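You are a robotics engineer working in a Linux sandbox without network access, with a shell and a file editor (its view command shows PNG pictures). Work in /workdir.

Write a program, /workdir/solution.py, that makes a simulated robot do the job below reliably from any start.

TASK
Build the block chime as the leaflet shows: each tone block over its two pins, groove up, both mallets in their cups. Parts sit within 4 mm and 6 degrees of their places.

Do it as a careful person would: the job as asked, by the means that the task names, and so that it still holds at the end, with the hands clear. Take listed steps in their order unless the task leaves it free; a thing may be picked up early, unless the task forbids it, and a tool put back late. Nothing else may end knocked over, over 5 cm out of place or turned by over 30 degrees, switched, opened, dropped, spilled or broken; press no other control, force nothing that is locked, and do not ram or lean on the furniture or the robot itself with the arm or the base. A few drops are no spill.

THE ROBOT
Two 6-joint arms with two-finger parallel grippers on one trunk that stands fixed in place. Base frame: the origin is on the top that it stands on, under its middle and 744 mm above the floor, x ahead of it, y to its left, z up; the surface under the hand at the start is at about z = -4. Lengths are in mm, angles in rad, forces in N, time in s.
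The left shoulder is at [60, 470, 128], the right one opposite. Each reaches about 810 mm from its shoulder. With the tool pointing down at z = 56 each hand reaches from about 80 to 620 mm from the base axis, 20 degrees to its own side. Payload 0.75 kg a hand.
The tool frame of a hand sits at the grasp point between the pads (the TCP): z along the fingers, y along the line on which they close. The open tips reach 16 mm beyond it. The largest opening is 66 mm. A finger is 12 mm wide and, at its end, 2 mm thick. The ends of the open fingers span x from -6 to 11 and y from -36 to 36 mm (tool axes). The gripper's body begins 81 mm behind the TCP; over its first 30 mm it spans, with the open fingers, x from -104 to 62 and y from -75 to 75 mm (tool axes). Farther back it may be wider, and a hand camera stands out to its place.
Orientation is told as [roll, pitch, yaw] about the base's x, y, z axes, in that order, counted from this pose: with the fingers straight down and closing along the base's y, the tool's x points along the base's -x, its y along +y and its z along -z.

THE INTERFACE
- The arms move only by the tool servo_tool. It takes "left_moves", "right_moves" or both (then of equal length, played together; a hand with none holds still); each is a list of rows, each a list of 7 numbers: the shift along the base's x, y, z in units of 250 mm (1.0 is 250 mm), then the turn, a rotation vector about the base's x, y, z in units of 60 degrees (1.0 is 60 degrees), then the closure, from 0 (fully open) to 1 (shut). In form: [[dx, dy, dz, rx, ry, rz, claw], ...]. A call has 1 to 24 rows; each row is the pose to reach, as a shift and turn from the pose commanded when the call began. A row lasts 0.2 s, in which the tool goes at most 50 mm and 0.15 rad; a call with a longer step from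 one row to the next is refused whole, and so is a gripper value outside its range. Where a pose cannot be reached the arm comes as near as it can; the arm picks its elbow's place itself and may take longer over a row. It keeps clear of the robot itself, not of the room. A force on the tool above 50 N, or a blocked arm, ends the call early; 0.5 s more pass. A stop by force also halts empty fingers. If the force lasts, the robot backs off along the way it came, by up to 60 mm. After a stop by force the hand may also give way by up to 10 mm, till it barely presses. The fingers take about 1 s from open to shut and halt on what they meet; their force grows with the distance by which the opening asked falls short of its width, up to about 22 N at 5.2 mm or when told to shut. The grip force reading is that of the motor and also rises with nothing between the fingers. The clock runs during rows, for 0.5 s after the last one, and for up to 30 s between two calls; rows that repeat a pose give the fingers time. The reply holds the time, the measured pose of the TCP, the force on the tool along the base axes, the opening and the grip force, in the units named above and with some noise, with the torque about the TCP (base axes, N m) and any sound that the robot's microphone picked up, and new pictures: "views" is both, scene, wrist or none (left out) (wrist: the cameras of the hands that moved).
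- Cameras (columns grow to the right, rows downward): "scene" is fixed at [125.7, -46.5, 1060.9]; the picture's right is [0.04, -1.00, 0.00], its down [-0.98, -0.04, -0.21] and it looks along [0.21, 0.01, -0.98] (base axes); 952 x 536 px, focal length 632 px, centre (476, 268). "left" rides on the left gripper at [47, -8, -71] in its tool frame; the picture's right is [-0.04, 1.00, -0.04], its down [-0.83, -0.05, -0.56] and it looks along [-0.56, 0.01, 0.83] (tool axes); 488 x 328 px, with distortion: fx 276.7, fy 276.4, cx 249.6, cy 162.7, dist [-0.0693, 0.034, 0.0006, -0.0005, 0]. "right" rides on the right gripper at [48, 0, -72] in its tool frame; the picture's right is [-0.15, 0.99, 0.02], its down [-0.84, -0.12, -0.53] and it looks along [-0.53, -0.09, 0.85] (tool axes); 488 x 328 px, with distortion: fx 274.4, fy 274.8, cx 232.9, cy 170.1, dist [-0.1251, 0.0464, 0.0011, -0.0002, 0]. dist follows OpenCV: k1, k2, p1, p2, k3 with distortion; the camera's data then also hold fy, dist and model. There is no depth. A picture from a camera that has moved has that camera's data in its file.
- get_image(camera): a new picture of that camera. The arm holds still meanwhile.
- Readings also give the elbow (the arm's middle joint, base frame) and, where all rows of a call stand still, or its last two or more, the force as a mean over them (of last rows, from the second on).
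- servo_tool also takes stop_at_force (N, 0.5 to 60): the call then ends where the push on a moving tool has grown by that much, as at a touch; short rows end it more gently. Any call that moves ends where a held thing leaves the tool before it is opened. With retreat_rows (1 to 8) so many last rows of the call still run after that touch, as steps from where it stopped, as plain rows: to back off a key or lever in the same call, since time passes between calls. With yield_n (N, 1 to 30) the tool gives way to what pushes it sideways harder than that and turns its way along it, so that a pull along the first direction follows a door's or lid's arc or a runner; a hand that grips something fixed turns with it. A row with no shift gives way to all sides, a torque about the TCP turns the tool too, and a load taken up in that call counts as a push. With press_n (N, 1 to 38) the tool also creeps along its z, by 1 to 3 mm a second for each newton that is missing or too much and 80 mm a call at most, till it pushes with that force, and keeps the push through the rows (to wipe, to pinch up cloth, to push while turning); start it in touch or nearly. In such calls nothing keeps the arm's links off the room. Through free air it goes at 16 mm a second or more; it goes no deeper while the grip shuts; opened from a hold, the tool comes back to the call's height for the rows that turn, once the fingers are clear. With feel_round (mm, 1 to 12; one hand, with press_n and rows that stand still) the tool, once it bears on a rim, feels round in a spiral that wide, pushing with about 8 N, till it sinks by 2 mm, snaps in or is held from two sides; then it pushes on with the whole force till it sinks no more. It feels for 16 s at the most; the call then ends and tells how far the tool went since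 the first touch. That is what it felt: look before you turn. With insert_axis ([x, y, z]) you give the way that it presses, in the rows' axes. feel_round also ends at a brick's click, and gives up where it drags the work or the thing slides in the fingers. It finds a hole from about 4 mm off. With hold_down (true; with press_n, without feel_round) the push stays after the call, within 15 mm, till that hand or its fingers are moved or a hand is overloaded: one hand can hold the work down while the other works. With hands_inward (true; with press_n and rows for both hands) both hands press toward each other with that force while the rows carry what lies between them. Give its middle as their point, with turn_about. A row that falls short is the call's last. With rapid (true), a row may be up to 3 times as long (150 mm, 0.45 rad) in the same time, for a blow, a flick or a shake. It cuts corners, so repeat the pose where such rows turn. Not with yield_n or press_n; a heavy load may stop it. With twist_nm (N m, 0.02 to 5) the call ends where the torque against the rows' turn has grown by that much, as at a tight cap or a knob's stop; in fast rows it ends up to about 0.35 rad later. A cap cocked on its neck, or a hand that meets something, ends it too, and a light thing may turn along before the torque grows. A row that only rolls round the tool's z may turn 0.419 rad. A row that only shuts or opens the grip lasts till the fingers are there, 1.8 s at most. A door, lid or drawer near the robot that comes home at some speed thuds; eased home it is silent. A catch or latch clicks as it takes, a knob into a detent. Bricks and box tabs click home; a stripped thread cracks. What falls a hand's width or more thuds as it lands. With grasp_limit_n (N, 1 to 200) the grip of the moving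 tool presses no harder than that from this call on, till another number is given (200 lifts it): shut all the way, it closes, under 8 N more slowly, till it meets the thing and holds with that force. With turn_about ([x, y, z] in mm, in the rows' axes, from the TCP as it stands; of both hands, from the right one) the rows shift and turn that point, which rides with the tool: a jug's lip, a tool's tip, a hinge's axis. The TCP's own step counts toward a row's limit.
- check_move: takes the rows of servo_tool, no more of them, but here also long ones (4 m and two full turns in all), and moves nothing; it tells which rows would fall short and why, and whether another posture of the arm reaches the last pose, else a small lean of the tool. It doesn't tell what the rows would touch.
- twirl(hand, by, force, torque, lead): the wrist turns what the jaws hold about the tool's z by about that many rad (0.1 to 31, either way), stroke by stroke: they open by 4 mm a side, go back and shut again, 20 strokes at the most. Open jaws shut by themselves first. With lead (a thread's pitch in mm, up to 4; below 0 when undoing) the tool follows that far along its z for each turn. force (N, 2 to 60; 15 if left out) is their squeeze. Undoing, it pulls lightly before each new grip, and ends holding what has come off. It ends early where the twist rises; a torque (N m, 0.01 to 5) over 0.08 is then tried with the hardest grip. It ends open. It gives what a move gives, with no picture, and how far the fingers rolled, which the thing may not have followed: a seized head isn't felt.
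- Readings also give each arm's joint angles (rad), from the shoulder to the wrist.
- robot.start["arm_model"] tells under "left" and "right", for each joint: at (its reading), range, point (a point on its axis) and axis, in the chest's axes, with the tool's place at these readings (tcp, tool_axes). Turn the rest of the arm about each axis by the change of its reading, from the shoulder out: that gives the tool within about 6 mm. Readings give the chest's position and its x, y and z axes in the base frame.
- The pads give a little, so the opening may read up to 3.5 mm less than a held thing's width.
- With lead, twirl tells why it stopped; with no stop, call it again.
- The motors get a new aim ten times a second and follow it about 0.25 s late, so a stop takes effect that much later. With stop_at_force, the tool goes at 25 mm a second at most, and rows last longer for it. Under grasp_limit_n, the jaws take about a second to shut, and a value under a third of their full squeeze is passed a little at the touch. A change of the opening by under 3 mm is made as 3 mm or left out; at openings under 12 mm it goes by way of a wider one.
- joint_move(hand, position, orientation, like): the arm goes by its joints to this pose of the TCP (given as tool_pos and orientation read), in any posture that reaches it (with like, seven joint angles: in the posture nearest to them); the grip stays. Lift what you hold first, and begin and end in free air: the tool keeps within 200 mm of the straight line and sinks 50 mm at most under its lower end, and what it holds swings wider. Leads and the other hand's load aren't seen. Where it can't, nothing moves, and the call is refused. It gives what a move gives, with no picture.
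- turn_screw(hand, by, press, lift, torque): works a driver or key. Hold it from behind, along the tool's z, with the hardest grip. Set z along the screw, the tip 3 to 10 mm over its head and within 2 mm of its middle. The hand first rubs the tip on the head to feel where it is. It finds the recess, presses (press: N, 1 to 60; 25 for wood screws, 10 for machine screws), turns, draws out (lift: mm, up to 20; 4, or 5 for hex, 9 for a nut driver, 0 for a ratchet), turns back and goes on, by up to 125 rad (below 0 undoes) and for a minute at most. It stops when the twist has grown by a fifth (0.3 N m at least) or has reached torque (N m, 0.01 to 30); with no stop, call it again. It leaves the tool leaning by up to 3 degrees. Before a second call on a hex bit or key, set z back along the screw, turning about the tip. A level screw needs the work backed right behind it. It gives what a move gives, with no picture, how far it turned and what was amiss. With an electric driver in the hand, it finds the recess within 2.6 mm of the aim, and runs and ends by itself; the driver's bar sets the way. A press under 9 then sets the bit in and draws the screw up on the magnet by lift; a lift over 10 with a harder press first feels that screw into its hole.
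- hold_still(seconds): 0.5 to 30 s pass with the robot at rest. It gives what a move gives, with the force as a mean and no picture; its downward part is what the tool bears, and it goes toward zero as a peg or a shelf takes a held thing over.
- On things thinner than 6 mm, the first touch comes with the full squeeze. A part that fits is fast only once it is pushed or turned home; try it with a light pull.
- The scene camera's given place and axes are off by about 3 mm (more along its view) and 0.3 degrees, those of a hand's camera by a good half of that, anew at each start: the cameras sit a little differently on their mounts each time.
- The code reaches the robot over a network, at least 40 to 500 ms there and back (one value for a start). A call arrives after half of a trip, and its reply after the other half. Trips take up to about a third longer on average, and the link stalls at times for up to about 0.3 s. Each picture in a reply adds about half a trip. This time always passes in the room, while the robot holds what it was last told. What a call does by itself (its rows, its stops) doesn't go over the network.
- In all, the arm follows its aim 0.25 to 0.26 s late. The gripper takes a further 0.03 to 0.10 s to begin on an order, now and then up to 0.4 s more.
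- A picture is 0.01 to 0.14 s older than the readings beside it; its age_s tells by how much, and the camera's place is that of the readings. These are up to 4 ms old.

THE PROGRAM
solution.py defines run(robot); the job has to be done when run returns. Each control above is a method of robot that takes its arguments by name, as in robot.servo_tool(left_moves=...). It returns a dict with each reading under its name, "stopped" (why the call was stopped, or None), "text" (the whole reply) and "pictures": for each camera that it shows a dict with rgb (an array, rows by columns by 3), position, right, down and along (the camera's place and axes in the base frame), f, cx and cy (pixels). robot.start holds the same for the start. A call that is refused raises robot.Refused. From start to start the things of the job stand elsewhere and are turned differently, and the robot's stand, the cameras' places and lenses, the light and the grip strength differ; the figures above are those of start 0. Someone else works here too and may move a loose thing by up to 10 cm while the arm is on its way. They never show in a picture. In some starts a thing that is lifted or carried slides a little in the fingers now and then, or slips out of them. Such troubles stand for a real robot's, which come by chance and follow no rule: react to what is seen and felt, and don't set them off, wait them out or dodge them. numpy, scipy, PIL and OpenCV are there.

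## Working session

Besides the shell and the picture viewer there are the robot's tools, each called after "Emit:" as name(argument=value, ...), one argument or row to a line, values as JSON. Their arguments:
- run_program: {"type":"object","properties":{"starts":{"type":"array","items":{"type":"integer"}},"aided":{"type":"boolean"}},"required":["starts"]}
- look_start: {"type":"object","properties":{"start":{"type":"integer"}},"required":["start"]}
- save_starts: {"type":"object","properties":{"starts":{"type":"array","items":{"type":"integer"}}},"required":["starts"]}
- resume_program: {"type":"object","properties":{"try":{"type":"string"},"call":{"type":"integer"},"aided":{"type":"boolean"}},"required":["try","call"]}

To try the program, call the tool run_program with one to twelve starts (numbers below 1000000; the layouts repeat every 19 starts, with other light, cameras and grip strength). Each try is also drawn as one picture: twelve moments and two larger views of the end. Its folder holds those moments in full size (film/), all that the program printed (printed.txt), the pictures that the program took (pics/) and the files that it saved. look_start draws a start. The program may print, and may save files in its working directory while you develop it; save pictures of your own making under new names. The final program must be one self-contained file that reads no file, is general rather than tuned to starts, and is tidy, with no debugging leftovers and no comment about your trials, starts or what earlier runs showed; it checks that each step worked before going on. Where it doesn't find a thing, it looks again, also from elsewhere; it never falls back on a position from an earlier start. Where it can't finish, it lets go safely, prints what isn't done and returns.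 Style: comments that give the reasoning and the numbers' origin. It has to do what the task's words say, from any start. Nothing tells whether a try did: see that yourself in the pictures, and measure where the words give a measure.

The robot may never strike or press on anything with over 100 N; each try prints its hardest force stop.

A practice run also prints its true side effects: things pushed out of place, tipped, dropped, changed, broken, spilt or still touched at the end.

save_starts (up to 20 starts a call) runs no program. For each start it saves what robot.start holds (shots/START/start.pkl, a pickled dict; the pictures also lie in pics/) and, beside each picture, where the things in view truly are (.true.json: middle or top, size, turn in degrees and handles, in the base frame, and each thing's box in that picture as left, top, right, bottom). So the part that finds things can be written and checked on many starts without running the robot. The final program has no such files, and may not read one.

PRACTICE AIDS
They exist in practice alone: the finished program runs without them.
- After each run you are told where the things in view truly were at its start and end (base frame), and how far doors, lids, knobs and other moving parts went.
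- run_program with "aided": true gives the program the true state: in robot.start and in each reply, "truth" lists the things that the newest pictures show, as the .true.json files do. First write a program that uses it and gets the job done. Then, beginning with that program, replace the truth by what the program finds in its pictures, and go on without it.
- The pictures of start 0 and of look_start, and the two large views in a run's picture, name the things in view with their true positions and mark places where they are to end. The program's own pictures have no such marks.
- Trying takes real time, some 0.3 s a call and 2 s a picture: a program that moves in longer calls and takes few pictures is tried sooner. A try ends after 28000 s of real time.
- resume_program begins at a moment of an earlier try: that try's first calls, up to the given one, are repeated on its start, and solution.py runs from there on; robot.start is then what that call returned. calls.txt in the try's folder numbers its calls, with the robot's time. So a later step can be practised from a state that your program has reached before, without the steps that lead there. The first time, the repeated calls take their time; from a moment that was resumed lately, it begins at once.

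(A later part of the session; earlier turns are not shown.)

```bash
cd /workdir && cat src/b_see.py
```

```text
# --------------------------------------------------------------------------- pictures

CELL = 2.5                                  # mm per cell of a top view
AREA = (-20, 720, -720, 420)                # x and y limits of what the two arms can work on


def finger(gap, side):
    """Cross-sections of a finger in the tool's frame: a wedge, 11 x 2 mm at its end."""
    return np.array([[(x, side * (gap / 2 + y), z) for x in xs for y in ys] for z, xs, ys in [
        (16, (-4, 7), (0, 2)), (-20, (-19, 17), (2, 15)), (-45, (-27, 25), (4, 26)),
        (-62, (-30, 30), (4, 42))]])


class Picture:
    """One picture, its lens, and the place of its camera as the robot gives it."""

    def __init__(self, camera, data):
        self.camera = camera
        self.rgb = np.asarray(data["rgb"], np.float32)
        left, _, right = np.linalg.svd(np.array([data["right"], data["down"], data["along"]]).T)
        self.pose = shift(*data["position"])
        self.pose[:3, :3] = left @ right
        self.focal = np.array([data["f"], data.get("fy", data["f"])])
        self.centre = np.array([data["cx"], data["cy"]]) - 0.5      # pixel middles are whole
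        self.distortion = data.get("dist", np.zeros(5))
        self.clear = np.zeros(self.rgb.shape[:2], np.uint8)         # where edges can be trusted
        self.clear[4:-4, 4:-4] = 1

    def project(self, points):
        """Pixels of points that are given in the camera's frame."""
        u, v = np.moveaxis(points[..., :2] / np.maximum(points[..., 2:], 1), -1, 0).clip(-9, 9)
        k1, k2, p1, p2, _ = self.distortion
        r2 = np.minimum(u * u + v * v, 2)
        radial = 1 + k1 * r2 + k2 * r2 * r2
        return self.centre + self.focal * np.stack([
            u * radial + 2 * p1 * u * v + p2 * (r2 + 2 * u * u),
            v * radial + 2 * p2 * u * v + p1 * (r2 + 2 * v * v)], -1)

    def shows(self, pixels):
        column, row = np.moveaxis(pixels.round().astype(int), -1, 0)
        height, width = self.clear.shape
        return self.clear[row.clip(0, height - 1), column.clip(0, width - 1)] > 0

    def sample(self, pixels):
        return cv2.remap(self.rgb, pixels.astype(np.float32), None, cv2.INTER_LINEAR,
                         borderMode=cv2.BORDER_REPLICATE)

    def red_at(self, point):
        patch = point + np.array([[(x, y, 0) for x in (-5, 0, 5)] for y in (-5, 0, 5)])
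        red, green, blue = np.median(self.sample(self.project(patch)), axis=(0, 1))
        return red > 1.7 * green and red > 1.4 * blue

    def mask_fingers(self, mount, gap):
        for side in (-1, 1):
            sections = self.project(apply(inv(mount), finger(gap, side))).astype(np.int32)
            for pair in zip(sections, sections[1:]):
                hull = cv2.convexHull(np.vstack(pair))
                cv2.fillConvexPoly(self.clear, hull, 0)
                cv2.polylines(self.clear, [hull], True, 0, 9)

    def find_edges(self, pixels, normals, contrast, radius):
        """How many pixels along its normal each expected edge really lies (nan: not found).
        `contrast` is the expected step in log colour, `radius` how far to search."""
        steps = np.arange(-np.ceil(radius.max()) - 3.5, np.ceil(radius.max()) + 3.6, 0.5)
        lines = pixels[:, None] + steps[:, None] * normals[:, None]
        tangents = normals[:, None, ::-1] * (-1, 1)
        profile = np.mean([self.sample(lines + aside * tangents) for aside in (-0.8, 0, 0.8)], 0)
        steps = steps[4:-4]

        # Hue counts for more than brightness, so that shadows make poor matches.
        weights = contrast - 0.75 * contrast.mean(1, keepdims=True)
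        weights /= (weights * contrast).sum(1, keepdims=True)
        logs = np.log(profile + 10)
        match = ((logs[:, 8:] - logs[:, :-8]) * weights[:, None]).sum(2)

        # The cameras' tone curve drags blurred edges to their dark side; this power undoes it.
        light = 255 * (profile / 255) ** 1.5
        slope = norm(light[:, 6:-2] + light[:, 5:-3] - light[:, 3:-5] - light[:, 2:-6], axis=2) / 2
        peak = (slope >= np.roll(slope, 1, 1)) & (slope > np.roll(slope, -1, 1)) & (slope > 4)
        distance = abs(steps) / radius[:, None]
        usable = peak & (match > 0.18) & (distance <= 1) & self.shows(lines[:, 4:-4])
        best = (usable * np.minimum(match, 0.8) * (1 - distance / 2)).argmax(1)
        best = best.clip(2, len(steps) - 3)
        before, at, after = (slope[np.arange(len(best)), best + k] for k in (-2, 0, 2))
        fraction = (before - after) / np.minimum(2 * (before - 2 * at + after), -1e-6)
        return np.where(usable.any(1), steps[best] + fraction.clip(-0.5, 0.5), np.nan)

    def top_view(self, camera, height):
        """The level plane at that height, as log colours; columns along x, rows along y.
        Also which cells are in sight, and the place of the first cell."""
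        x, y = np.meshgrid(np.arange(*AREA[:2], CELL), np.arange(*AREA[2:], CELL))
        pixels = self.project(apply(inv(camera), np.dstack([x, y, np.full_like(x, height)])))
        shown = self.shows(pixels)
        left, top, width, depth = cv2.boundingRect(shown.astype(np.uint8))
        crop = np.s_[top:top + max(depth, 1), left:left + max(width, 1)]
        corner = np.array([x[top, left], y[top, left]])
        return np.log(self.sample(pixels[crop]) + 20), shown[crop], corner


def likely_places(picture, camera, part, lie, scale, count=5):
    """The poses at which the picture looks most like the part, lying as in the pose `lie`
    but anywhere on the table, by normalised correlation with a drawing of it from above."""
    middle, half = np.multiply(part.boxes[0], scale)
    face_height = apply(lie, middle)[2] + (0 if part in MALLETS else abs(lie[2, :3]) @ half)
    view, shown, corner = picture.top_view(camera, face_height)
    if not shown.any():
        return []
    view -= np.median(view[shown], axis=0)
    view[~shown] = 0

    # The drawing has a rim of table round it and is made three times too fine, then shrunk.
    extent = np.max([abs(lie[:3, :3]) @ (np.abs(c) + h) for c, h in part.boxes], 0) * scale + 8
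    columns, rows = 2 * np.ceil(extent[:2] / CELL).astype(int) + 1
    x, y = np.meshgrid(*[(np.arange(3 * n) - (3 * n - 1) / 2) * CELL / 3 for n in (columns, rows)])
    shape = Shape(apply(inv(lie), (0, 0, 5000)) / scale, lie[2, :3])
    part.draw(shape)
    ground = apply(inv(lie), np.c_[x.ravel(), y.ravel(), np.full(x.size, face_height)]) / scale
    palette = PALETTE.astype(np.float32)
    palette[GROOVE] = getattr(part, "colour", 0)
    drawing = palette[shape.cast(ground - shape.eye)[1]].reshape(*x.shape, 3)
    drawing = np.log(cv2.resize(drawing, (columns, rows), interpolation=cv2.INTER_AREA) + 20)

    size = int(max(norm(shown.shape), columns, rows)) + 2
    middle = (np.array(shown.shape[::-1]) - 1) / 2
    speckle = np.random.default_rng(0).normal(0, 0.04, (size, size, 3)).astype(np.float32)
    symmetric = abs(drawing - drawing[::-1, ::-1]).mean() < 0.01
    peaks = []
    for degrees in [0] if columns == rows else range(0, 180 if symmetric else 360, 5):
        warp = cv2.getRotationMatrix2D(tuple(middle), degrees, 1)
        warp[:, 2] += size / 2 - middle
        # The speckle keeps faint patterns on plain ground from scoring high.
        scores = cv2.matchTemplate(cv2.warpAffine(view, warp, (size, size)) + speckle, drawing,
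                                   cv2.TM_CCOEFF_NORMED)
        for _ in range(count):
            _, score, _, at = cv2.minMaxLoc(scores)
            cv2.circle(scores, at, 10, -1, -1)
            cell = cv2.invertAffineTransform(warp) @ (at[0] + columns // 2, at[1] + rows // 2, 1)
            peaks.append((score, shift(*corner + cell * CELL) @ turn(z=degrees * DEG) @ lie))
    places = []
    for score, pose in sorted(peaks, key=lambda peak: -peak[0]):
        apart = [offset(pose, other) for other in places]
        if score > 0.3 and all(norm(d[:3]) > 25 or norm(d[3:]) > 0.5 for d in apart):
            places.append(pose)
            DBG.ncc[pose.tobytes()] = score  #DBG
        if len(places) == count:
            break
    return places


def find_leaflets(picture, camera):
    """Boxes round the leaflets that lean at the back of the tables: white sheets about
    420 x 325 mm at 55 degrees, found by the step in brightness along their borders."""
    slant = turn(y=-55 * DEG)
    along = np.linspace(0.05, 0.95, 10)
    border = np.array([(0, t - 0.5, 0) for t in along]
                      + [(0.55 * t, side / 2, 0) for side in (-1, 1) for t in along])
    inward = np.array([(9, 0, 0)] * 10 + [(0, 9, 0)] * 10 + [(0, -9, 0)] * 10)
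    feet = np.array(list(itertools.product(range(440, 660, 8), range(-1100, 800, 8), [0])))
    found = []
    for width, yaw in itertools.product(range(380, 480, 16), np.arange(-9, 10, 3) * DEG):
        sheet = turn(z=yaw) @ slant
        inner, outer = (picture.project(apply(inv(camera), feet[:, None] + apply(sheet, points)))
                        for points in (border * width + inward, border * width - inward))
        step = np.log((picture.sample(inner).min(2) + 10) / (picture.sample(outer).min(2) + 10))
        scores = (step.clip(-0.1, 0.5) * (picture.shows(inner) & picture.shows(outer))).mean(1)
        found += [(scores[i], shift(*feet[i]) @ sheet, width) for i in np.flatnonzero(scores > 0.22)]
    boxes = []
    for score, sheet, width in sorted(found, key=lambda entry: -entry[0]):
        half = np.array([0.39 * width, width / 2 + 5, 40])
        pose = sheet @ shift(half[0], 0, -half[2])
        if all(abs(pose[1, 3] - other[1, 3]) > 480 for other, _ in boxes):
            boxes.append((pose, half))
            DBG.log('leaflet', round(score, 2), sheet[:2, 3], width)  #DBG
    return boxes


# ------------------------------------------------------------------------ the estimate

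def spread(mm, degrees):
    """Standard deviations of a pose; each argument is one number or one for each axis."""
    return np.r_[np.ones(3) * mm, np.ones(3) * degrees * DEG]


class World:
    """A Kalman filter over the kit's scale, the table's height, the errors of the cameras
    and arms, and the poses of the parts."""

    def __init__(self):
        self.value, self.rows, self.cov = {}, {}, np.zeros((0, 0))
        self.known = []         # the parts whose place is known
        self.arms = {}
        self.set("scale", np.ones(1), [0.05])
        self.set("stand", np.array([0.0, 0.0, 4.0]), [0.1, 0.1, 6])
        self.set("scene", np.eye(4), spread((4, 4, 10), 0.4))
        for part in PARTS:
            self.set(part, np.eye(4), np.ones(6))
        self.shake()

    @property
    def scale(self):
        return self.value["scale"][0]

    def set(self, key, value, sigma):
        """Begin a quantity afresh, unrelated to all others."""
        if key not in self.rows:
            self.rows[key] = len(self.cov) + np.arange(len(sigma))
            self.cov = np.pad(self.cov, (0, len(sigma)))
        rows = self.rows[key]
        self.value[key] = value
        self.cov[rows, :] = self.cov[:, rows] = 0
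        self.loosen(key, sigma)

    def loosen(self, key, sigma):
        self.cov[self.rows[key], self.rows[key]] += np.square(sigma)

    def loosen_together(self, parts, mm, degrees):
        """These parts may have slid over the table as one piece."""
        motion = np.zeros((len(self.cov), 3))
        for part in parts:
            x, y = self.value[part][:2, 3] - self.value[parts[0]][:2, 3]
            motion[self.rows[part][[0, 1, 5]]] = [(1, 0, -y), (0, 1, x), (0, 0, 1)]
        motion *= (mm, mm, degrees * DEG)
        self.cov += motion @ motion.T

    def shake(self):
        """Allow each picture a small error of its own: what the model of an arm leaves out."""
        self.set("shake", np.eye(4), spread(0.2, 0.05))

    def suppose(self, picture, part, pose, sigma, tool=None):
        """Enter a part at a pose that was worked out from this picture's camera, and so shares
        the camera's errors: those along the table, or all of them if a tool holds it.  Then
        `sigma` is along that tool's axes."""
        self.set(part, pose, sigma)
        rows, mixing, shared = self.rows[part], np.eye(len(self.cov)), self.camera_slopes(picture)
        shared[:3] += np.cross(shared[3:].T, pose[:3, 3] - self.camera(picture)[:3, 3]).T
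        if tool is None:
            shared[2:5] = 0
        else:
            mixing[np.ix_(rows, rows)] = np.kron(np.eye(2), tool[:3, :3])
        mixing[rows] += shared
        self.cov = mixing @ self.cov @ mixing.T
        if part not in self.known:
            self.known.append(part)

    def forget(self, part):
        if part in self.known:
            self.known.remove(part)

    def stepped(self, step, keys):
        """The values after a step in the filter's coordinates."""
        value = dict(self.value)
        for key in keys:
            old, change = value[key], step[self.rows[key]]
            value[key] = nudge(old, change) if old.ndim == 2 else old + change
        return value

    def camera(self, picture, value=None):
        """Where the picture was really taken from."""
        value = value or self.value
        if picture.camera == "scene":
            return shift(*value["stand"]) @ picture.pose @ value["scene"] @ value["shake"]
        return self.arms[picture.camera].camera(picture.pose, value) @ value["shake"]

    def camera_slopes(self, picture):
        """How the camera's pose changes with each of the filter's coordinates."""
        keys = ["scene"] if picture.camera == "scene" else self.arms[picture.camera].keys
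        here, slopes = self.camera(picture), np.zeros((6, len(self.cov)))
        for key in keys + ["stand", "shake"]:
            for row in self.rows[key]:
                value = self.stepped(1e-3 * (np.arange(len(self.cov)) == row), [key])
                slopes[:, row] = offset(self.camera(picture, value), here) / 1e-3
        return slopes

    def expected_edges(self, picture, value, parts):
        """The edge points of these parts that the picture should show: the index of the part,
        the point in its frame, whether its edge runs across the part, whether that edge is
        a bold one, its pixel, the edge's normal there and the step in colour across it."""
        scale, from_world = value["scale"][0], inv(self.camera(picture, value))
        drawn, found = [], []
        for part in self.known:
            pose = from_world @ value[part]
            shape = Shape(inv(pose)[:3, 3] / scale, value[part][2, :3])
            part.draw(shape)
            edges = np.vstack(shape.edges)
            points = apply(pose, edges[:, :3] * scale)
            pixels = picture.project(points)
            shown = picture.shows(pixels)
            if shown.any():
                drawn.append((shape, pose, pixels.min(0) - 40, pixels.max(0) + 40))
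            if part in parts:
                ahead = picture.project(points + 0.1 * edges[:, 3:] @ pose[:3, :3].T) - pixels
                found.append(np.c_[np.full(len(edges), parts.index(part)), edges[:, :4], points,
                                   pixels, ahead[:, 1], -ahead[:, 0]][shown])
        owner, local, along, points, pixels, normals = np.split(np.vstack(found), [1, 4, 5, 8, 10], 1)
        normals = normals / (norm(normals, axis=1, keepdims=True) + 1e-12)

        # One ray at the edge tells whether it is hidden, two on each side what colours meet.
        aside = np.c_[normals / picture.focal, np.zeros(len(points))] * points[:, 2:]
        rays = points + np.array([0, -2, -0.7, 0.7, 2])[:, None, None] * aside
        nearest, seen = np.full(rays.shape[:2], np.inf), np.full(rays.shape[:2], TABLE)
        for shape, pose, low, high in drawn:
            near = ((pixels > low) & (pixels < high)).all(1)
            depth, material = shape.cast(rays[:, near].reshape(-1, 3) @ pose[:3, :3] / scale)
            closer = depth.reshape(5, -1) < nearest[:, near]
            seen[:, near] = np.where(closer, material.reshape(5, -1), seen[:, near])
            nearest[:, near] = np.minimum(depth.reshape(5, -1), nearest[:, near])
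        keep = (((1 - nearest[0]) * norm(points, axis=1) < 1)
                & (seen[1] == seen[2]) & (seen[2] != seen[3]) & (seen[3] == seen[4]))
        contrast = np.log((PALETTE[seen[3]] + 10) / (PALETTE[seen[2]] + 10))
        bold = ~np.isin(seen[2:4], (DOWEL, PIN)).any(0)
        return [column[keep] for column in (owner[:, 0].astype(int), local, abs(along[:, 0]) < 0.7,
                                            bold, pixels, normals, contrast)]

    def edge_slopes(self, picture, value, camera_slopes, parts, owner, local, normals):
        """The edge points' pixels, and how far along its normal each moves with each of the
        filter's coordinates."""
        camera, scale = self.camera(picture, value), value["scale"][0]
        poses = np.array([value[part] for part in parts])[owner]
        arms = np.einsum("nij,nj->ni", poses[:, :3, :3], local * scale)
        sight = arms + poses[:, :3, 3] - camera[:3, 3]
        points = sight @ camera[:3, :3]
        across = normals * picture.focal / points[:, 2:]
        gradient = np.c_[across, -(across * points[:, :2]).sum(1) / points[:, 2]] @ camera[:3, :3].T
        slopes = -np.c_[gradient, np.cross(sight, gradient)] @ camera_slopes
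        columns = np.array([self.rows[part] for part in parts])[owner]
        np.put_along_axis(slopes, columns, np.c_[gradient, np.cross(arms, gradient)], 1)
        slopes[:, self.rows["scale"][0]] = (gradient * arms).sum(1) / scale
        return picture.project(points), slopes

    def match(self, picture, parts, step=None):
        """Fit the estimate to the edges of these parts, without taking the result over.

        Edges are first sought as far off as the uncertainty allows, then ever closer.
        Gives the step to the new values, their covariance and a Sighting for each part."""
        step = np.zeros(len(self.cov)) if step is None else step
        prior, camera_slopes = inv(self.cov), self.camera_slopes(picture)
        value = self.stepped(step, self.rows)
        for narrowing in 0.6 ** np.arange(7):
            owner, local, across, bold, pixels, normals, contrast = self.expected_edges(
                picture, value, parts)
            if not len(owner):
                return 0 * step, self.cov, {part: Sighting(owner, owner) for part in parts}
            geometry = camera_slopes, parts, owner, local, normals
            slopes = self.edge_slopes(picture, value, *geometry)[1]
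            doubt = np.sqrt((slopes @ self.cov * slopes).sum(1))
            radius = np.maximum(2.5, narrowing * np.minimum(2.5 * doubt + 2, 30))
            shifts = picture.find_edges(pixels, normals, contrast, radius)
            found = ~np.isnan(shifts)
            edges = pixels + np.nan_to_num(shifts)[:, None] * normals
            for tightening in (2, 3, 4, 5):
                pixels, slopes = self.edge_slopes(picture, value, *geometry)
                miss = ((edges - pixels) * normals).sum(1)
                width = radius / tightening
                # An edge is found to 0.1 px, but neighbours share their errors: count 0.7 px.
                weighted = slopes.T * (found / (1 + (miss / width) ** 2) ** 2 / (2 * width ** 2))
                information = prior + weighted @ slopes
                step = np.linalg.solve(information, weighted @ (miss + slopes @ step))
                value = self.stepped(step, self.rows)
            if radius.max() <= 2.5 and narrowing < 1:
                break
        agrees, cov = found & (abs(miss) < 0.8), inv(information)
        DBG.edges = pixels, edges, found, agrees, owner, local, miss, normals  #DBG
        half = across * np.sign(local[:, 0]) * (abs(local[:, 0]) > BALL_RADIUS)
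        return step, (cov + cov.T) / 2, {
            part: Sighting(agrees[bold & (owner == i)], half[bold & (owner == i)])
            for i, part in enumerate(parts)}

    def observe(self, picture, chime):
        """Learn from the parts that the picture shows where they are expected; gives a
        Sighting for each.  `chime` lists the base and the parts that sit on it."""
        def hits(fit):
            return sum(sighting.hits for sighting in fit[2].values())

        parts = list(self.known)
        if not parts:
            return {}
        result = self.match(picture, parts)
        if picture.camera != "scene":
            # A wrist not yet measured may point further off than edges are sought.
            rows = self.rows[picture.camera, "joints"][3:5]
            if self.cov[rows, rows].max() > (1.5 * DEG) ** 2:
                for guess in itertools.product((-4 * DEG, 4 * DEG), repeat=2):
                    step = np.zeros(len(self.cov))
                    step[rows] = guess
                    result = max(result, self.match(picture, parts, step), key=hits)
        if any(result[2][part].count >= 15 and result[2][part].worst < 0.6 for part in chime):
            firm = self.cov.copy()
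            self.loosen_together(chime, 4, 1.5)     # it may have been pushed a little
            pushed = self.match(picture, parts)
            if hits(pushed) > 1.05 * hits(result) + 8:
                DBG.log('   pushed', hits(result), hits(pushed), pushed[0][self.rows[BASE]] / spread(1, 1))  #DBG
                result = pushed
            else:
                self.cov = firm
        step, cov, sightings = result
        fitting = [part for part in parts if sightings[part].fits]
        if any(sighting.confirmed for sighting in sightings.values()):
            if any(sighting.count and not sighting.fits for sighting in sightings.values()):
                step, cov, again = self.match(picture, fitting, step)
                sightings.update(again)
            self.value, self.cov = self.stepped(step, self.rows), cov
        return sightings

    def search(self, picture, part, guesses, along=()):
        """Take over the guess at a part's pose that the picture bears out best, if any.  Each
        guess is a pose and its uncertainty; the parts `along` would have moved with it."""
        before, best, best_share = (self.value, self.cov, self.known), None, 0.6
        taken = [self.value[other][:3, 3] for other in self.known
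                 if type(other) is type(part) and other is not part and other not in along]
        for pose, sigma in guesses:
            self.value, self.cov, self.known = (state.copy() for state in before)
            if along:
                motion = pose @ inv(self.value[part])
                self.value.update({other: motion @ self.value[other] for other in (part, *along)})
                self.loosen_together([part, *along], sigma[0], sigma[5] / DEG)
            else:
                self.suppose(picture, part, pose, sigma)
            step, cov, sightings = self.match(picture, [part, *along])
            value, sighting = self.stepped(step, self.rows), sightings[part]
            DBG.cand(part, pose, value, sighting)  #DBG
            place = value[part][:3, 3]
            if part in MALLETS:         # round things abound, so the ball must also be red
                telling = picture.red_at(apply(inv(self.camera(picture, value)), place))
            else:                       # both ends must be in sight
                telling = len(sighting.shares) == 2
            share = min(sighting.worst, sightings.get(BASE, sighting).worst)
            if (telling and sighting.confirmed and share > best_share
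                    and all(norm(place - other) > 15 for other in taken)):
                best, best_share = (value, cov, self.known), share
                if share > 0.8:
                    break
        self.value, self.cov, self.known = best or before
        return best is not None


class Sighting:
    """How well a picture bears out the bold edges expected of one part.  A bar slid along
    itself, or one of another length, still fits at its long sides, so the edges that run
    across it are also judged on their own, for each `half` (-1 or 1) of it."""

    def __init__(self, agrees, half):
        self.count, self.hits = len(agrees), int(agrees.sum())
        self.share = self.hits / max(self.count, 1)
        self.shares = [agrees[half == side].mean() for side in (-1, 1) if (half == side).sum() >= 5]
        self.worst = min([self.share] + self.shares)
        self.fits = self.worst >= 0.45
        self.confirmed = self.fits and self.hits >= 15
        self.refuted = self.worst < 0.35 and self.count >= 20


def usual_lie(part, scale):
    """How a part waits to be used, and how sure that is: flat on the table, or a mallet
    upright in its holder, whose floor is 5 mm thick."""
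    if isinstance(part, Mallet):
        return shift(z=(STICK_LENGTH + 5) * scale), spread((4, 4, 1.5), (2, 2, 1))
    return np.eye(4), spread((4, 4, 0.3), (0.1, 0.1, 3))
```

```bash
cd /workdir && cat src/c_arm.py
```

```text
# ---------------------------------------------------------------------------- the arms

FULL_OPENING = 66.0
FINGERTIP = 16.0        # beyond the tool's origin
# Friction: a first guess at how far a command must lead each joint before it moves, shoulder
# to wrist.  The second joint's grows with its load; this is with the wrist 500 mm out.
PLAY = np.array([1.2, 14.0, 6.0, 2.0, 2.5, 1.0]) * 1e-3
# The joints' ranges less a margin, in the angles of Arm.tool_at; the elbow stays a little bent.
LOWEST = np.array([-2.95, -1.5, 0.3, -2.95, 0.3, -2.95])
HIGHEST = np.array([2.95, 1.38, 2.85, 2.95, 2.15, 2.95])


class Arm:
    """One arm.  Its methods take and give the tool's real pose: the readings, corrected by
    the offsets of the joints and of the shoulder that the filter has learnt."""

    def __init__(self, robot, side, world):
        self.robot, self.side, self.world = robot, side, world
        model, chest = robot.start["arm_model"][side], np.array(robot.start["chest position"])
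        self.shoulder, elbow, wrist = np.array(model["point"])[[1, 3, 5]] + chest
        tool = shift(*model["tcp"] + chest)
        tool[:3, :3] = np.array(model["tool_axes"]).T
        self.links = norm(elbow - self.shoulder), norm(wrist - elbow), norm(tool[:3, 3] - wrist)
        self.reading = self.joints_for(tool)
        self.command = self.tool_at(self.reading)
        self.given_mount = inv(self.command) @ Picture(side, robot.start["pictures"][side]).pose

        self.keys = [(side, "joints"), (side, "shoulder"), (side, "mount")]
        world.set(self.keys[0], np.zeros(6), np.array([1, 1, 1, 3, 3, 3]) * DEG)
        world.set(self.keys[1], np.zeros(3), [3, 3, 3])
        world.set(self.keys[2], self.given_mount, spread(2.5, 0.2))
        world.arms[side] = self

        self.sag, self.play, self.heading = np.zeros(6), PLAY, np.zeros(6)
        self.gap = self.opening = FULL_OPENING      # as read, and as asked for
        self.part = self.hold = None                # what it holds, and its pose in the tool
        self.calibrated = False

    def tool_at(self, joints):
        upper, fore, hand = self.links
        return (shift(*self.shoulder) @ turn(z=joints[0]) @ turn(y=joints[1]) @ shift(z=upper)
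                @ turn(y=joints[2]) @ shift(z=fore)
                @ turn(z=joints[3]) @ turn(y=joints[4]) @ turn(z=joints[5]) @ shift(z=hand))

    def joints_for(self, tool):
        """The inverse of tool_at, elbow up.  Out of reach, the elbow comes out straight."""
        upper, fore, hand = self.links
        wrist = tool[:3, 3] - hand * tool[:3, 2] - self.shoulder
        elbow = np.arccos(np.clip((wrist @ wrist - upper**2 - fore**2) / (2 * upper * fore), -1, 1))
        lift = (np.arctan2(norm(wrist[:2]), wrist[2])
                - np.arctan2(fore * np.sin(elbow), upper + fore * np.cos(elbow)))
        rest = (turn(z=bearing(wrist)) @ turn(y=lift + elbow)).T @ tool
        return np.array([bearing(wrist), lift, elbow, bearing(rest[:, 2]),
                         np.arccos(np.clip(rest[2, 2], -1, 1)), np.arctan2(rest[2, 1], -rest[2, 0])])

    def pose(self, reading=None, value=None):
        value = value or self.world.value
        joints = (self.reading if reading is None else reading) + value[self.side, "joints"]
        return shift(*value["stand"] + value[self.side, "shoulder"]) @ self.tool_at(joints)

    def reading_for(self, pose):
        value = self.world.value
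        moved = shift(*-value["stand"] - value[self.side, "shoulder"]) @ pose
        return self.joints_for(moved) - value[self.side, "joints"]

    def camera(self, given, value):
        reading = self.joints_for(given @ inv(self.given_mount))
        return self.pose(reading, value) @ value[self.side, "mount"]

    def reaches(self, pose):
        joints = self.reading_for(pose)
        return bool(((joints > LOWEST) & (joints < HIGHEST)).all())

    def drawn_in(self, pose):
        """The pose, moved level towards the shoulder if it is beyond the arm's length."""
        inward = self.shoulder[:2] - pose[:2, 3]
        for _ in range(150):
            if self.reading_for(pose)[2] > LOWEST[2] - 0.08:
                break
            pose = shift(*3 * inward / norm(inward)) @ pose
        return pose

    def swing(self, start, goal):
        """Poses from start to goal, a row apart.  They go round the shoulder and count the
        tool's yaw from the arm, so the wrist never winds through its stop."""
        def polar(pose):
            reach = pose[:3, 3] - self.shoulder
            local = turn(z=-bearing(reach)) @ pose @ DOWN
            tilt = tilt_to(local[:3, 2])
            return np.r_[bearing(reach), norm(reach[:2]), reach[2], tilt[:2],
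                         bearing((turn(*-tilt) @ local)[:, 0])]

        a, b = polar(start), polar(goal)
        change = abs(b - a)
        length = norm([change[0] * max(a[1], b[1]), *change[1:3]])
        angle = abs((b - a)[[0, 5]].sum()) + norm(change[3:5])
        count = int(max(length / 26, angle / 0.1)) + 1      # well inside a row's limits
        return [shift(*self.shoulder) @ turn(z=p[0]) @ shift(p[1], 0, p[2]) @ turn(*p[3:5])
                @ turn(z=p[5]) @ DOWN for p in np.linspace(a, b, count + 1)[1:]]

    def rows(self, commands):
        units = np.repeat([250, 60 * DEG], 3)
        return {self.side + "_moves": [
            (offset(pose, self.command) / units).tolist() + [float(1 - self.opening / FULL_OPENING)]
            for pose in commands]}

    def send(self, commands):
        steps = [self.command]
        for pose in commands:
            last, step = steps[-1], offset(pose, steps[-1])
            count = int(max(norm(step[:3]) / 48, norm(step[3:]) / 0.145)) + 1
            steps += [nudge(last, step * (i + 1) / count) for i in range(count)]
        for first in range(1, len(steps), 24):
            batch = steps[first:first + 24]
            reply = self.robot.servo_tool(**self.rows(batch))
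            roll, pitch, yaw = reply[self.side + "_orientation"]
            tool = (shift(*reply[self.side + "_tool_pos"])
                    @ turn(z=yaw) @ turn(y=pitch) @ turn(x=roll) @ DOWN)
            self.reading, self.gap = self.joints_for(tool), reply[self.side + "_finger_gap"]
            self.command = batch[-1]
            self.force = np.array(reply[self.side + "_wrist_force"])  #DBG
            if reply["stopped"]:
                self.command, self.heading = tool, np.zeros(6)
                raise Setback(f"the {self.side} arm stopped: {reply['stopped']}")

    def follow(self, path, touching=False):
        """Move through these real poses, each joint commanded ahead by its play and its sag.
        In free air, what the arm then falls short by improves the figures for both."""
        commands, start, came = [], self.reading, self.heading
        at, load = start, np.ones(6)
        for pose in path:
            aim = self.reading_for(pose)
            self.heading = np.where(abs(aim - at) > 7e-4, np.sign(aim - at), self.heading)
            load[1] = np.sin(aim[1:3].cumsum()) @ self.links[:2] / 500
            commands.append(self.tool_at(aim + self.sag + self.play * load * self.heading))
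            at = aim
        self.send(commands + commands[-1:])     # the extra row lets it come to rest
        DBG.moves.append((self.side, touching, start, at, self.sag.copy(), self.heading, self.reading, DBG.ncall, self.joints_for(commands[-1]), self.play))  #DBG
        if not touching:
            short = (at - self.reading).clip(-0.02, 0.02)
            turned_back = (self.heading - came) / 2 * (abs(at - start).max() < 0.12)
            self.sag = self.sag + 0.7 * short
            self.play = (self.play + 0.1 * short * turned_back).clip(0.3 * PLAY, 2.5 * PLAY)

    def move(self, goal, touching=False):
        """A short, direct move.  Gives what is left of it."""
        self.follow(self.swing(self.pose(), goal), touching)
        DBG.log('    move', 'T' if touching else '', DBG.P(goal @ DOWN), 'left', offset(goal, self.pose()) / spread(1, 1), 'F', self.force)  #DBG
        return offset(goal, self.pose())

    def grip(self, opening):
        self.opening = min(opening, FULL_OPENING)
        self.send([self.command] * 2)

    def spread_fingers(self):
        """Let an empty hand open wide during its next move, for its camera's sake."""
        if not self.part:
            self.opening = FULL_OPENING

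    def grips(self, part):
        """The pads give, so the gap reads up to 3.5 mm less than the width."""
        return -5 < self.gap - 2 * part.half[1] * self.world.scale < 3

    def allows(self, goal):
        """Whether the robot would take the tool there without fouling itself."""
        above = self.drawn_in(shift(z=200 - goal[2, 3]) @ goal)
        path = self.swing(self.pose(), above)
        path = [self.drawn_in(pose) for pose in path[::len(path) // 12 + 1]] + [above, goal]
        reply = self.robot.check_move(**self.rows(self.tool_at(self.reading_for(p)) for p in path))
        DBG.log('   check', reply['text'][:300])  #DBG
        return "would fall short" not in reply["text"]

    def picture(self):
        picture = Picture(self.side, self.robot.get_image(camera=self.side)["pictures"][self.side])
        picture.mask_fingers(self.world.value[self.side, "mount"], self.gap)
        self.reading = self.joints_for(picture.pose @ inv(self.given_mount))
        # The errors change a little with posture and load, so the offsets may drift.
        self.world.loosen((self.side, "joints"), np.full(6, 0.01 * DEG))
        self.world.loosen((self.side, "shoulder"), np.full(3, 0.05))
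        return picture


# -------------------------------------------------------------------------- clearances

def skin(middle, half, spacing=12):
    """Points on the surface of a box."""
    grid = np.array(list(itertools.product(
        *[np.linspace(-1, 1, int(2 * h / spacing) + 2) for h in half])))
    return middle + grid[abs(grid).max(1) == 1] * half


# The gripper behind its fingers, in the tool's frame: slide, motor, front and rear camera.
GRIPPER = np.vstack([skin((0, 0, -80), (30, 75, 18)), skin((-4, 0, -150), (32, 38, 53)),
                     skin((-70, 0, -117), (38, 23, 23)), skin((54, 0, -80), (14, 15, 16))])


def finger_points(gap):
    """Points on both fingers, as cross-sections from the tip upwards."""
    sections = np.hstack([finger(gap, side) for side in (-1, 1)])
    sections = np.hstack([sections, sections[:, [0, 1, 4, 5]] * (0, 1, 1)])
    return np.vstack([np.linspace(a, b, 4, endpoint=False) for a, b in zip(sections, sections[1:])])


def clearance(points, boxes, limit=30.0):
    """The least distance of any point from any box; negative inside one."""
    least = limit
    low, high = points.min(0) - limit, points.max(0) + limit
    for pose, half in boxes:
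        extent = abs(pose[:3, :3]) @ half
        if ((pose[:3, 3] + extent > low) & (pose[:3, 3] - extent < high)).all():
            beyond = abs((points - pose[:3, 3]) @ pose[:3, :3]) - half
            least = min(least, (norm(beyond.clip(0), axis=1) + beyond.max(1).clip(None, 0)).min())
    return least
```

```bash
cd /workdir && sed -n 1,330p src/d_job.py
```

```text
# ----------------------------------------------------------------------------- the job

CRUISE = 200.0      # height of an empty hand on long ways: over the mallets (155 mm at most)
CARRY = 75.0        # height of a carried part's foot: just over the pins of the built chime

Plan = namedtuple("Plan", "cost arm part grasp hold opening goal")
NO_PLAN = Plan(np.inf, *[None] * 6)


class Builder:
    def __init__(self, robot):
        self.robot, self.world = robot, World()
        self.arms = [Arm(robot, side, self.world) for side in ("right", "left")]
        self.robot_boxes = [(shift(z=40), np.array([55, 55, 40])),      # the mast and its foot
                            (shift(z=300), np.array([30, 30, 300]))]
        self.robot_boxes += [(shift(*arm.shoulder[:2], 80), np.array([50, 50, 80]))
                             for arm in self.arms]
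        self.leaflets = []
        self.doubted = set()        # parts that their latest picture did not bear out

    # ---- where things belong

    def point(self, part, x, y, z):
        return apply(self.world.value[part], np.array([x, y, z]) * self.world.scale)

    def seats(self, part):
        """The poses in which such a part is in place."""
        if isinstance(part, Rail):
            return [spanning(*[self.point(BASE, *c, BOARD_TOP) for c in pair]) for pair in DOWELS]
        if isinstance(part, Mallet):
            return [shift(*self.point(BASE, *c, BOARD_TOP + STICK_LENGTH)) for c in CUPS]
        # The rails have play on their dowels, so a block goes by where their pins really are.
        pins = [self.point(rail, *c, FELT_TOP) for rail in RAILS for c in PINS
                if rail in self.world.known]
        ends = [self.point(BASE, 40 * part.index - 115, y, BOARD_TOP + FELT_TOP)
                for y in part.feet[:, 0]]
        return [spanning(*[next((pin for pin in pins if norm(pin - end) < 5), end) for end in ends])]

    def sits_in(self, part, seat):
        """Whether the part was last seen there, well within the task's 4 mm and 6 degrees."""
        if part not in self.world.known:
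            return False
        pose, feet = self.world.value[part], part.feet * self.world.scale
        if isinstance(part, Mallet):    # a ball that stays over the cup has its stick in it
            miss = offset(pose, seat)
            return norm(miss[:2]) < 11 and abs(miss[2]) < 5
        miss = min(norm(apply(pose, feet) - apply(seat, feet[::way]), axis=1).max()
                   for way in (1, -1))
        return miss < 3 and pose[2, 2] > np.cos(6 * DEG)

    def chime(self):
        """The base and the parts that sit in their places on it."""
        if BASE not in self.world.known:
            return []
        return [BASE] + [part for part in PARTS[1:]
                         if any(self.sits_in(part, seat) for seat in self.seats(part))]

    def open_places(self):
        """The places still to fill, in the leaflet's order: the parts that would do, and the
        number of the seat.  Of two like seats the far one comes first, to work back from it."""
        places, chime = [], self.chime()
        for group in [RAILS] + [[block] for block in BLOCKS] + [MALLETS]:
            seats = self.seats(group[0])
            for i in np.argsort([-norm(seat[:3, 3] - self.arms[0].shoulder) for seat in seats]):
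                if not any(self.sits_in(part, seats[i]) for part in group):
                    places.append(([part for part in group if part not in chime], i))
        return places

    # ---- moving about

    def boxes(self, parts):
        scale = self.world.scale
        return [(self.world.value[part] @ shift(*np.multiply(middle, scale)),
                 np.multiply(half, scale)) for part in parts for middle, half in part.boxes]

    def obstacles(self, but=None):
        others = [part for part in self.world.known if part is not but]
        return self.robot_boxes + self.leaflets + self.boxes(others)

    def hull(self, arm):
        """Points on the hand and on what it holds, in the tool's frame."""
        points = [GRIPPER, *finger_points(max(arm.gap, arm.opening))]
        if arm.part:
            points += [apply(arm.hold, skin(*box) * self.world.scale) for box in arm.part.boxes]
        return np.vstack(points)

    def travel(self, arm, goal):
        """Go to a pose by the lowest and shortest way that keeps clear of everything known."""
        start, hull, boxes = arm.pose(), self.hull(arm), self.obstacles(arm.part)
        ends = [(pose[:3, 3], clearance(apply(pose, hull), boxes)) for pose in (start, goal)]

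        def spare_room(path):
            # 12 mm are wanted, or less close to an end that is itself in a tight spot.
            return min(clearance(apply(pose, hull), boxes)
                       - min([12] + [room - 1 + 0.05 * norm(pose[:2, 3] - at[:2]) for at, room in ends])
                       for pose in path)

        def routes():
            floor = max(start[2, 3], goal[2, 3])
            if norm(offset(goal, start)[:2]) < 120:
                yield [goal]
            else:
                hanging = goal[2, 3] - apply(goal, hull)[:, 2].min()
                floor = max(floor, CARRY + hanging if arm.part else CRUISE)
            for rise, detour in itertools.product((0, 25, 60, 100, 150), (0, -50, 50, -100, 100)):
                up, over = (arm.drawn_in(shift(z=floor + rise - pose[2, 3]) @ pose)
                            for pose in (start, goal))
                crossing = arm.swing(up, over)
                middle = [shift(x=detour) @ crossing[len(crossing) // 2]] if detour else []
                yield [up, *middle, over, goal]

        best = None
        for corners in routes():
            path = []
            for a, b in zip([start] + corners, corners):    # a pause keeps each corner square
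                path += [arm.drawn_in(pose) for pose in arm.swing(a, b) + [b]]
            room = spare_room(path)
            if best is None or room > best[0] + 1:
                best = room, path
                DBG.route = len(corners), corners[0][2, 3]  #DBG
            if room >= 0:
                break
        DBG.log('  travel', arm.side, DBG.P(goal @ DOWN), 'room', best[0], 'ends', ends[0][1], ends[1][1], *DBG.route)  #DBG
        arm.follow(best[1])

    def stand_off(self, arm, pose, back, up):
        """Go above and behind a tool pose, from where the camera sees what is at that pose."""
        hull, boxes = self.hull(arm), self.obstacles(arm.part)
        behind = pose[:2, 0] / norm(pose[:2, 0])
        options = [arm.drawn_in(shift(*behind * back * share, up + rise) @ pose)
                   for rise in (0, 30, 60, 100) for share in (1, 0.5, 0)]
        self.travel(arm, max(options, key=lambda option: (
            arm.reaches(option), clearance(apply(option, hull), boxes, 14))))

    def park(self, arm):
        """High up on the arm's own side, out of the other arm's way and the scene camera's."""
        spot = shift(330, 500, 280) if arm.side == "left" else shift(280, -680, 280) @ turn(z=-0.7)
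        if norm(offset(spot @ DOWN, arm.pose())[:3]) > 30:
            arm.spread_fingers()
            self.travel(arm, spot @ DOWN)

    def make_way_for(self, arm):
        self.park(self.arms[1 - self.arms.index(arm)])

    # ---- looking

    def look(self, arm):
        """Take a picture with a hand and learn from it, also how its load sits in the fingers.
        Gives the picture and the parts that it bears out."""
        world, picture = self.world, arm.picture()
        world.shake()
        DBG.snap(self)  #DBG
        if arm.part:
            self.find_in_hand(arm, picture)
        chime = [part for part in self.chime() if part is not arm.part]
        sightings = world.observe(picture, chime)
        if arm.part:
            DBG.old = arm.hold  #DBG
            arm.hold = (world.value[arm.side, "mount"] @ inv(world.camera(picture))
                        @ world.value[arm.part])
        DBG.look(self, arm, picture, sightings)  #DBG
        seen = {part for part, sighting in sightings.items() if sighting.confirmed}
        self.doubted |= {part for part, sighting in sightings.items() if sighting.refuted}
        self.doubted -= seen
        if BLOCKS[0] in chime:      # the rails are in shadow then, but the blocks vouch for them
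            self.doubted -= set(RAILS)
        return picture, seen

    def find_in_hand(self, arm, picture):
        """The pads fix the load sideways, but it may slide or swivel between them."""
        world, part, tool = self.world, arm.part, arm.pose()
        sigma = spread((3, 1, 3), 2 if isinstance(part, Mallet) else (0.5, 2, 1))
        slides = itertools.product((0, -12, 12), (0, 8), np.array([0, -8, 8, -18, 18]) * DEG)
        for x, z, swivel in sorted(slides, key=np.count_nonzero):
            world.suppose(picture, part, tool @ shift(x, 0, z) @ turn(y=swivel) @ arm.hold,
                          sigma, tool)
            sighting = world.match(picture, [part])[2][part]
            if sighting.confirmed and sighting.share > 0.6:
                return
            DBG.log('   in hand?', x, z, swivel, DBG.S(sighting))  #DBG
        raise Setback(f"the {part.name} is not seen in the fingers")

    def overview(self):
        """Park the arms and learn from the scene camera."""
        for arm in self.arms:
            self.park(arm)
        picture = Picture("scene", self.robot.get_image(camera="scene")["pictures"]["scene"])
        self.world.shake()
        DBG.look(self, None, picture,  #DBG
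        self.world.observe(picture, self.chime())
        )  #DBG
        return picture

    def missing(self, parts):
        return [part for part in parts if part in self.doubted or part not in self.world.known]

    def guesses(self, picture, part):
        """Where the picture may show a part: near its last place, or wherever it looks like it."""
        world = self.world
        if part in world.known and picture.camera != "scene":
            yield world.value[part], spread((6, 6, 3), 2)
        lie, sigma = usual_lie(part, world.scale)
        for pose in likely_places(picture, world.camera(picture), part, lie, world.scale):
            yield pose, sigma

    def seek(self, picture, parts):
        """Search a picture for those of the parts that are not where they were thought to be."""
        world, chime = self.world, self.chime()
        if BASE in self.missing(parts) and len(chime) > 1:
            # The board is partly covered, so go by the bar that was put on last.
            top = [part for part in chime if part not in MALLETS][-1]
            places = likely_places(picture, world.camera(picture), top,
                                   shift(z=world.value[top][2, 3]), world.scale)
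            guesses = [(pose @ turn(z=way), spread(4, 3))
                       for pose in [world.value[top]] + places for way in (0, np.pi)]
            if world.search(picture, top, guesses, [part for part in chime if part is not top]):
                self.doubted -= set(chime)
        for part in self.missing(parts):
            if world.search(picture, part, self.guesses(picture, part)):
                self.doubted.discard(part)

    def gaze(self, arm, x, y, yaw=0.0, height=220.0, lean=(0.0, 0.0)):
        """Look down on a spot of the table; the yaw counts from the arm's direction."""
        self.make_way_for(arm)
        arm.spread_fingers()
        heading = bearing(np.array([x, y]) - arm.shoulder[:2]) + yaw
        self.stand_off(arm, shift(x, y) @ turn(z=heading) @ turn(*lean) @ shift(z=height) @ DOWN,
                       0.3 * height, 0)
        return self.look(arm)[0]

    def calibrate(self, arm, part):
        """Views of one part from several sides show how far the arm's readings are off."""
        if not arm.calibrated:
            for yaw, height, lean in [(0, 230, (0, 0)), (-1.1, 200, (0.3, 0)),
                                      (0, 180, (0, -0.35)), (1.1, 200, (-0.3, 0))]:
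                self.seek(self.gaze(arm, *self.world.value[part][:2, 3], yaw, height, lean), [part])
            arm.calibrated = True

    def survey(self, parts):
        """Find those of the parts that are missing: where they were last seen, with the scene
        camera, wherever that shows something like them, and at last all over the table."""
        world = self.world

        def search_round(x, y):
            arms = [arm for arm in self.arms[::1 if y < 0 else -1] if not arm.part]
            if norm((x, y) - arms[0].shoulder[:2]) > 120:
                self.seek(self.gaze(arms[0], x, y), parts)

        for part in parts:
            if part in self.doubted:
                search_round(*world.value[part][:2, 3])
        if not self.missing(parts):
            return
        picture = self.overview()
        camera = world.camera(picture)
        self.leaflets = self.leaflets or find_leaflets(picture, camera)
        self.seek(picture, parts)
        for part in self.missing(parts):
            lie = usual_lie(part, world.scale)[0]
            for pose in likely_places(picture, camera, part, lie, world.scale, 3):
                if self.missing([part]):
                    search_round(*pose[:2, 3])
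        for y, x in itertools.product((-130, -300, -470, 40, 210), (330, 500, 160)):
            if self.missing(parts):
                search_round(x, y)

    # ---- planning

    def grasps(self, part):
        """Ways to take a part: the cost, and the tool's pose in the part's frame before and after
        the fingers shut.  Leaning and rolling add reach, and like a grip off the middle they
        get round tall neighbours.  A bar turns flat to rolled pads; a ball does not care."""
        if isinstance(part, Mallet):
            for yaw, lean, roll in itertools.product(range(0, 360, 30), (0, -10, 10),
                                                     (0, -15, 15, -30, 30)):
                grasp = (turn(z=yaw * DEG) @ turn(x=roll * DEG) @ turn(y=lean * DEG)
                         @ DOWN @ shift(-1, 0, -4 - abs(roll) / 8))
                yield (abs(lean) + abs(roll)) / 8, grasp, grasp
            return
        half = part.half * self.world.scale
        # Leaning far forward, the camera would lose sight of a block's far hole.
        leans = (0, -10, 10, -18, 18, 25) if isinstance(part, Rail) else (0, -10, 8, -18, -26)
        for way, lean, along, roll in itertools.product(
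                (0, np.pi), leans, (0, -0.34, 0.34, -0.68, 0.68), (0, -8, 8, -16, 16)):
            grasp = (turn(z=way) @ shift(along * half[0], 0, 4 + abs(lean) / 10 + abs(roll) / 5)
                     @ turn(y=lean * DEG) @ DOWN @ shift(z=-FINGERTIP))
            rolled = shift(z=half[2]) @ turn(x=roll * DEG) @ shift(z=-half[2]) @ grasp
            yield abs(lean) / 8 + 10 * abs(along) + abs(roll) / 2, rolled, grasp

    def awkwardness(self, arm, tool, gap, lift, boxes):
        """The cost of working at a tool pose; infinite where the hand cannot."""
        raised = shift(z=lift) @ tool
        if not (arm.reaches(tool) and arm.reaches(raised)):
            return np.inf
        fingers = apply(tool, finger_points(gap))
        body = clearance(np.vstack([apply(tool, GRIPPER), *fingers[4:]]), boxes, 15)
        tips = clearance(np.vstack(fingers[:4]), boxes, 3)
        joints = arm.reading_for(raised)
        return (np.inf if body < 3 else (15 - body) / 2 + 2 * (3 - tips)
                + 8 * max(0, 0.55 - joints[2]) + 0.2 * abs(joints[5]))

    def plan(self, arms, part, pose, goal):
        """The cheapest Plan for taking a part from a pose to a goal; NO_PLAN if there is none."""
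        scale, boxes = self.world.scale, self.obstacles(part)
        width, lift = 2 * part.half[1] * scale, part.depth * scale + 10
        turns = range(0, 360, 20 if isinstance(part, Mallet) else 180)
        goals = [goal @ turn(z=angle * DEG) for angle in turns]
        best = NO_PLAN
        for (cost, grasp, hold), arm in itertools.product(
                sorted(self.grasps(part), key=lambda entry: entry[0]), arms):
            if cost >= best.cost:
                break
            tool = pose @ grasp
            cost, opening = min((cost + tight + self.awkwardness(arm, tool, gap, lift, boxes), gap)
                                for gap, tight in ((width + 14, 0), (width + 7, 1)))
            if cost >= best.cost:
                continue
            costs = [cost + self.awkwardness(arm, g @ hold, width + 7, lift, boxes) for g in goals]
            near_robot = clearance(apply(tool, GRIPPER), self.robot_boxes, 50) < 50
            if min(costs) < best.cost and (not near_robot or arm.allows(tool)):
                best = Plan(min(costs), arm, part, grasp, hold, opening, goals[np.argmin(costs)])
        return best

    def free_spots(self, picture, part, arms):
        """Poses on bare table, best first, where these arms all reach a bar."""
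        view, shown, corner = picture.top_view(self.world.camera(picture), 0)
        view = cv2.GaussianBlur(view, (0, 0), 1)
        odd = view - np.median(view[shown], axis=0)
        rough = cv2.morphologyEx(view, cv2.MORPH_GRADIENT, np.ones((3, 3))).max(2) > 0.12
        cluttered = rough | ~shown | (abs(odd).max(2) > 0.45)
```

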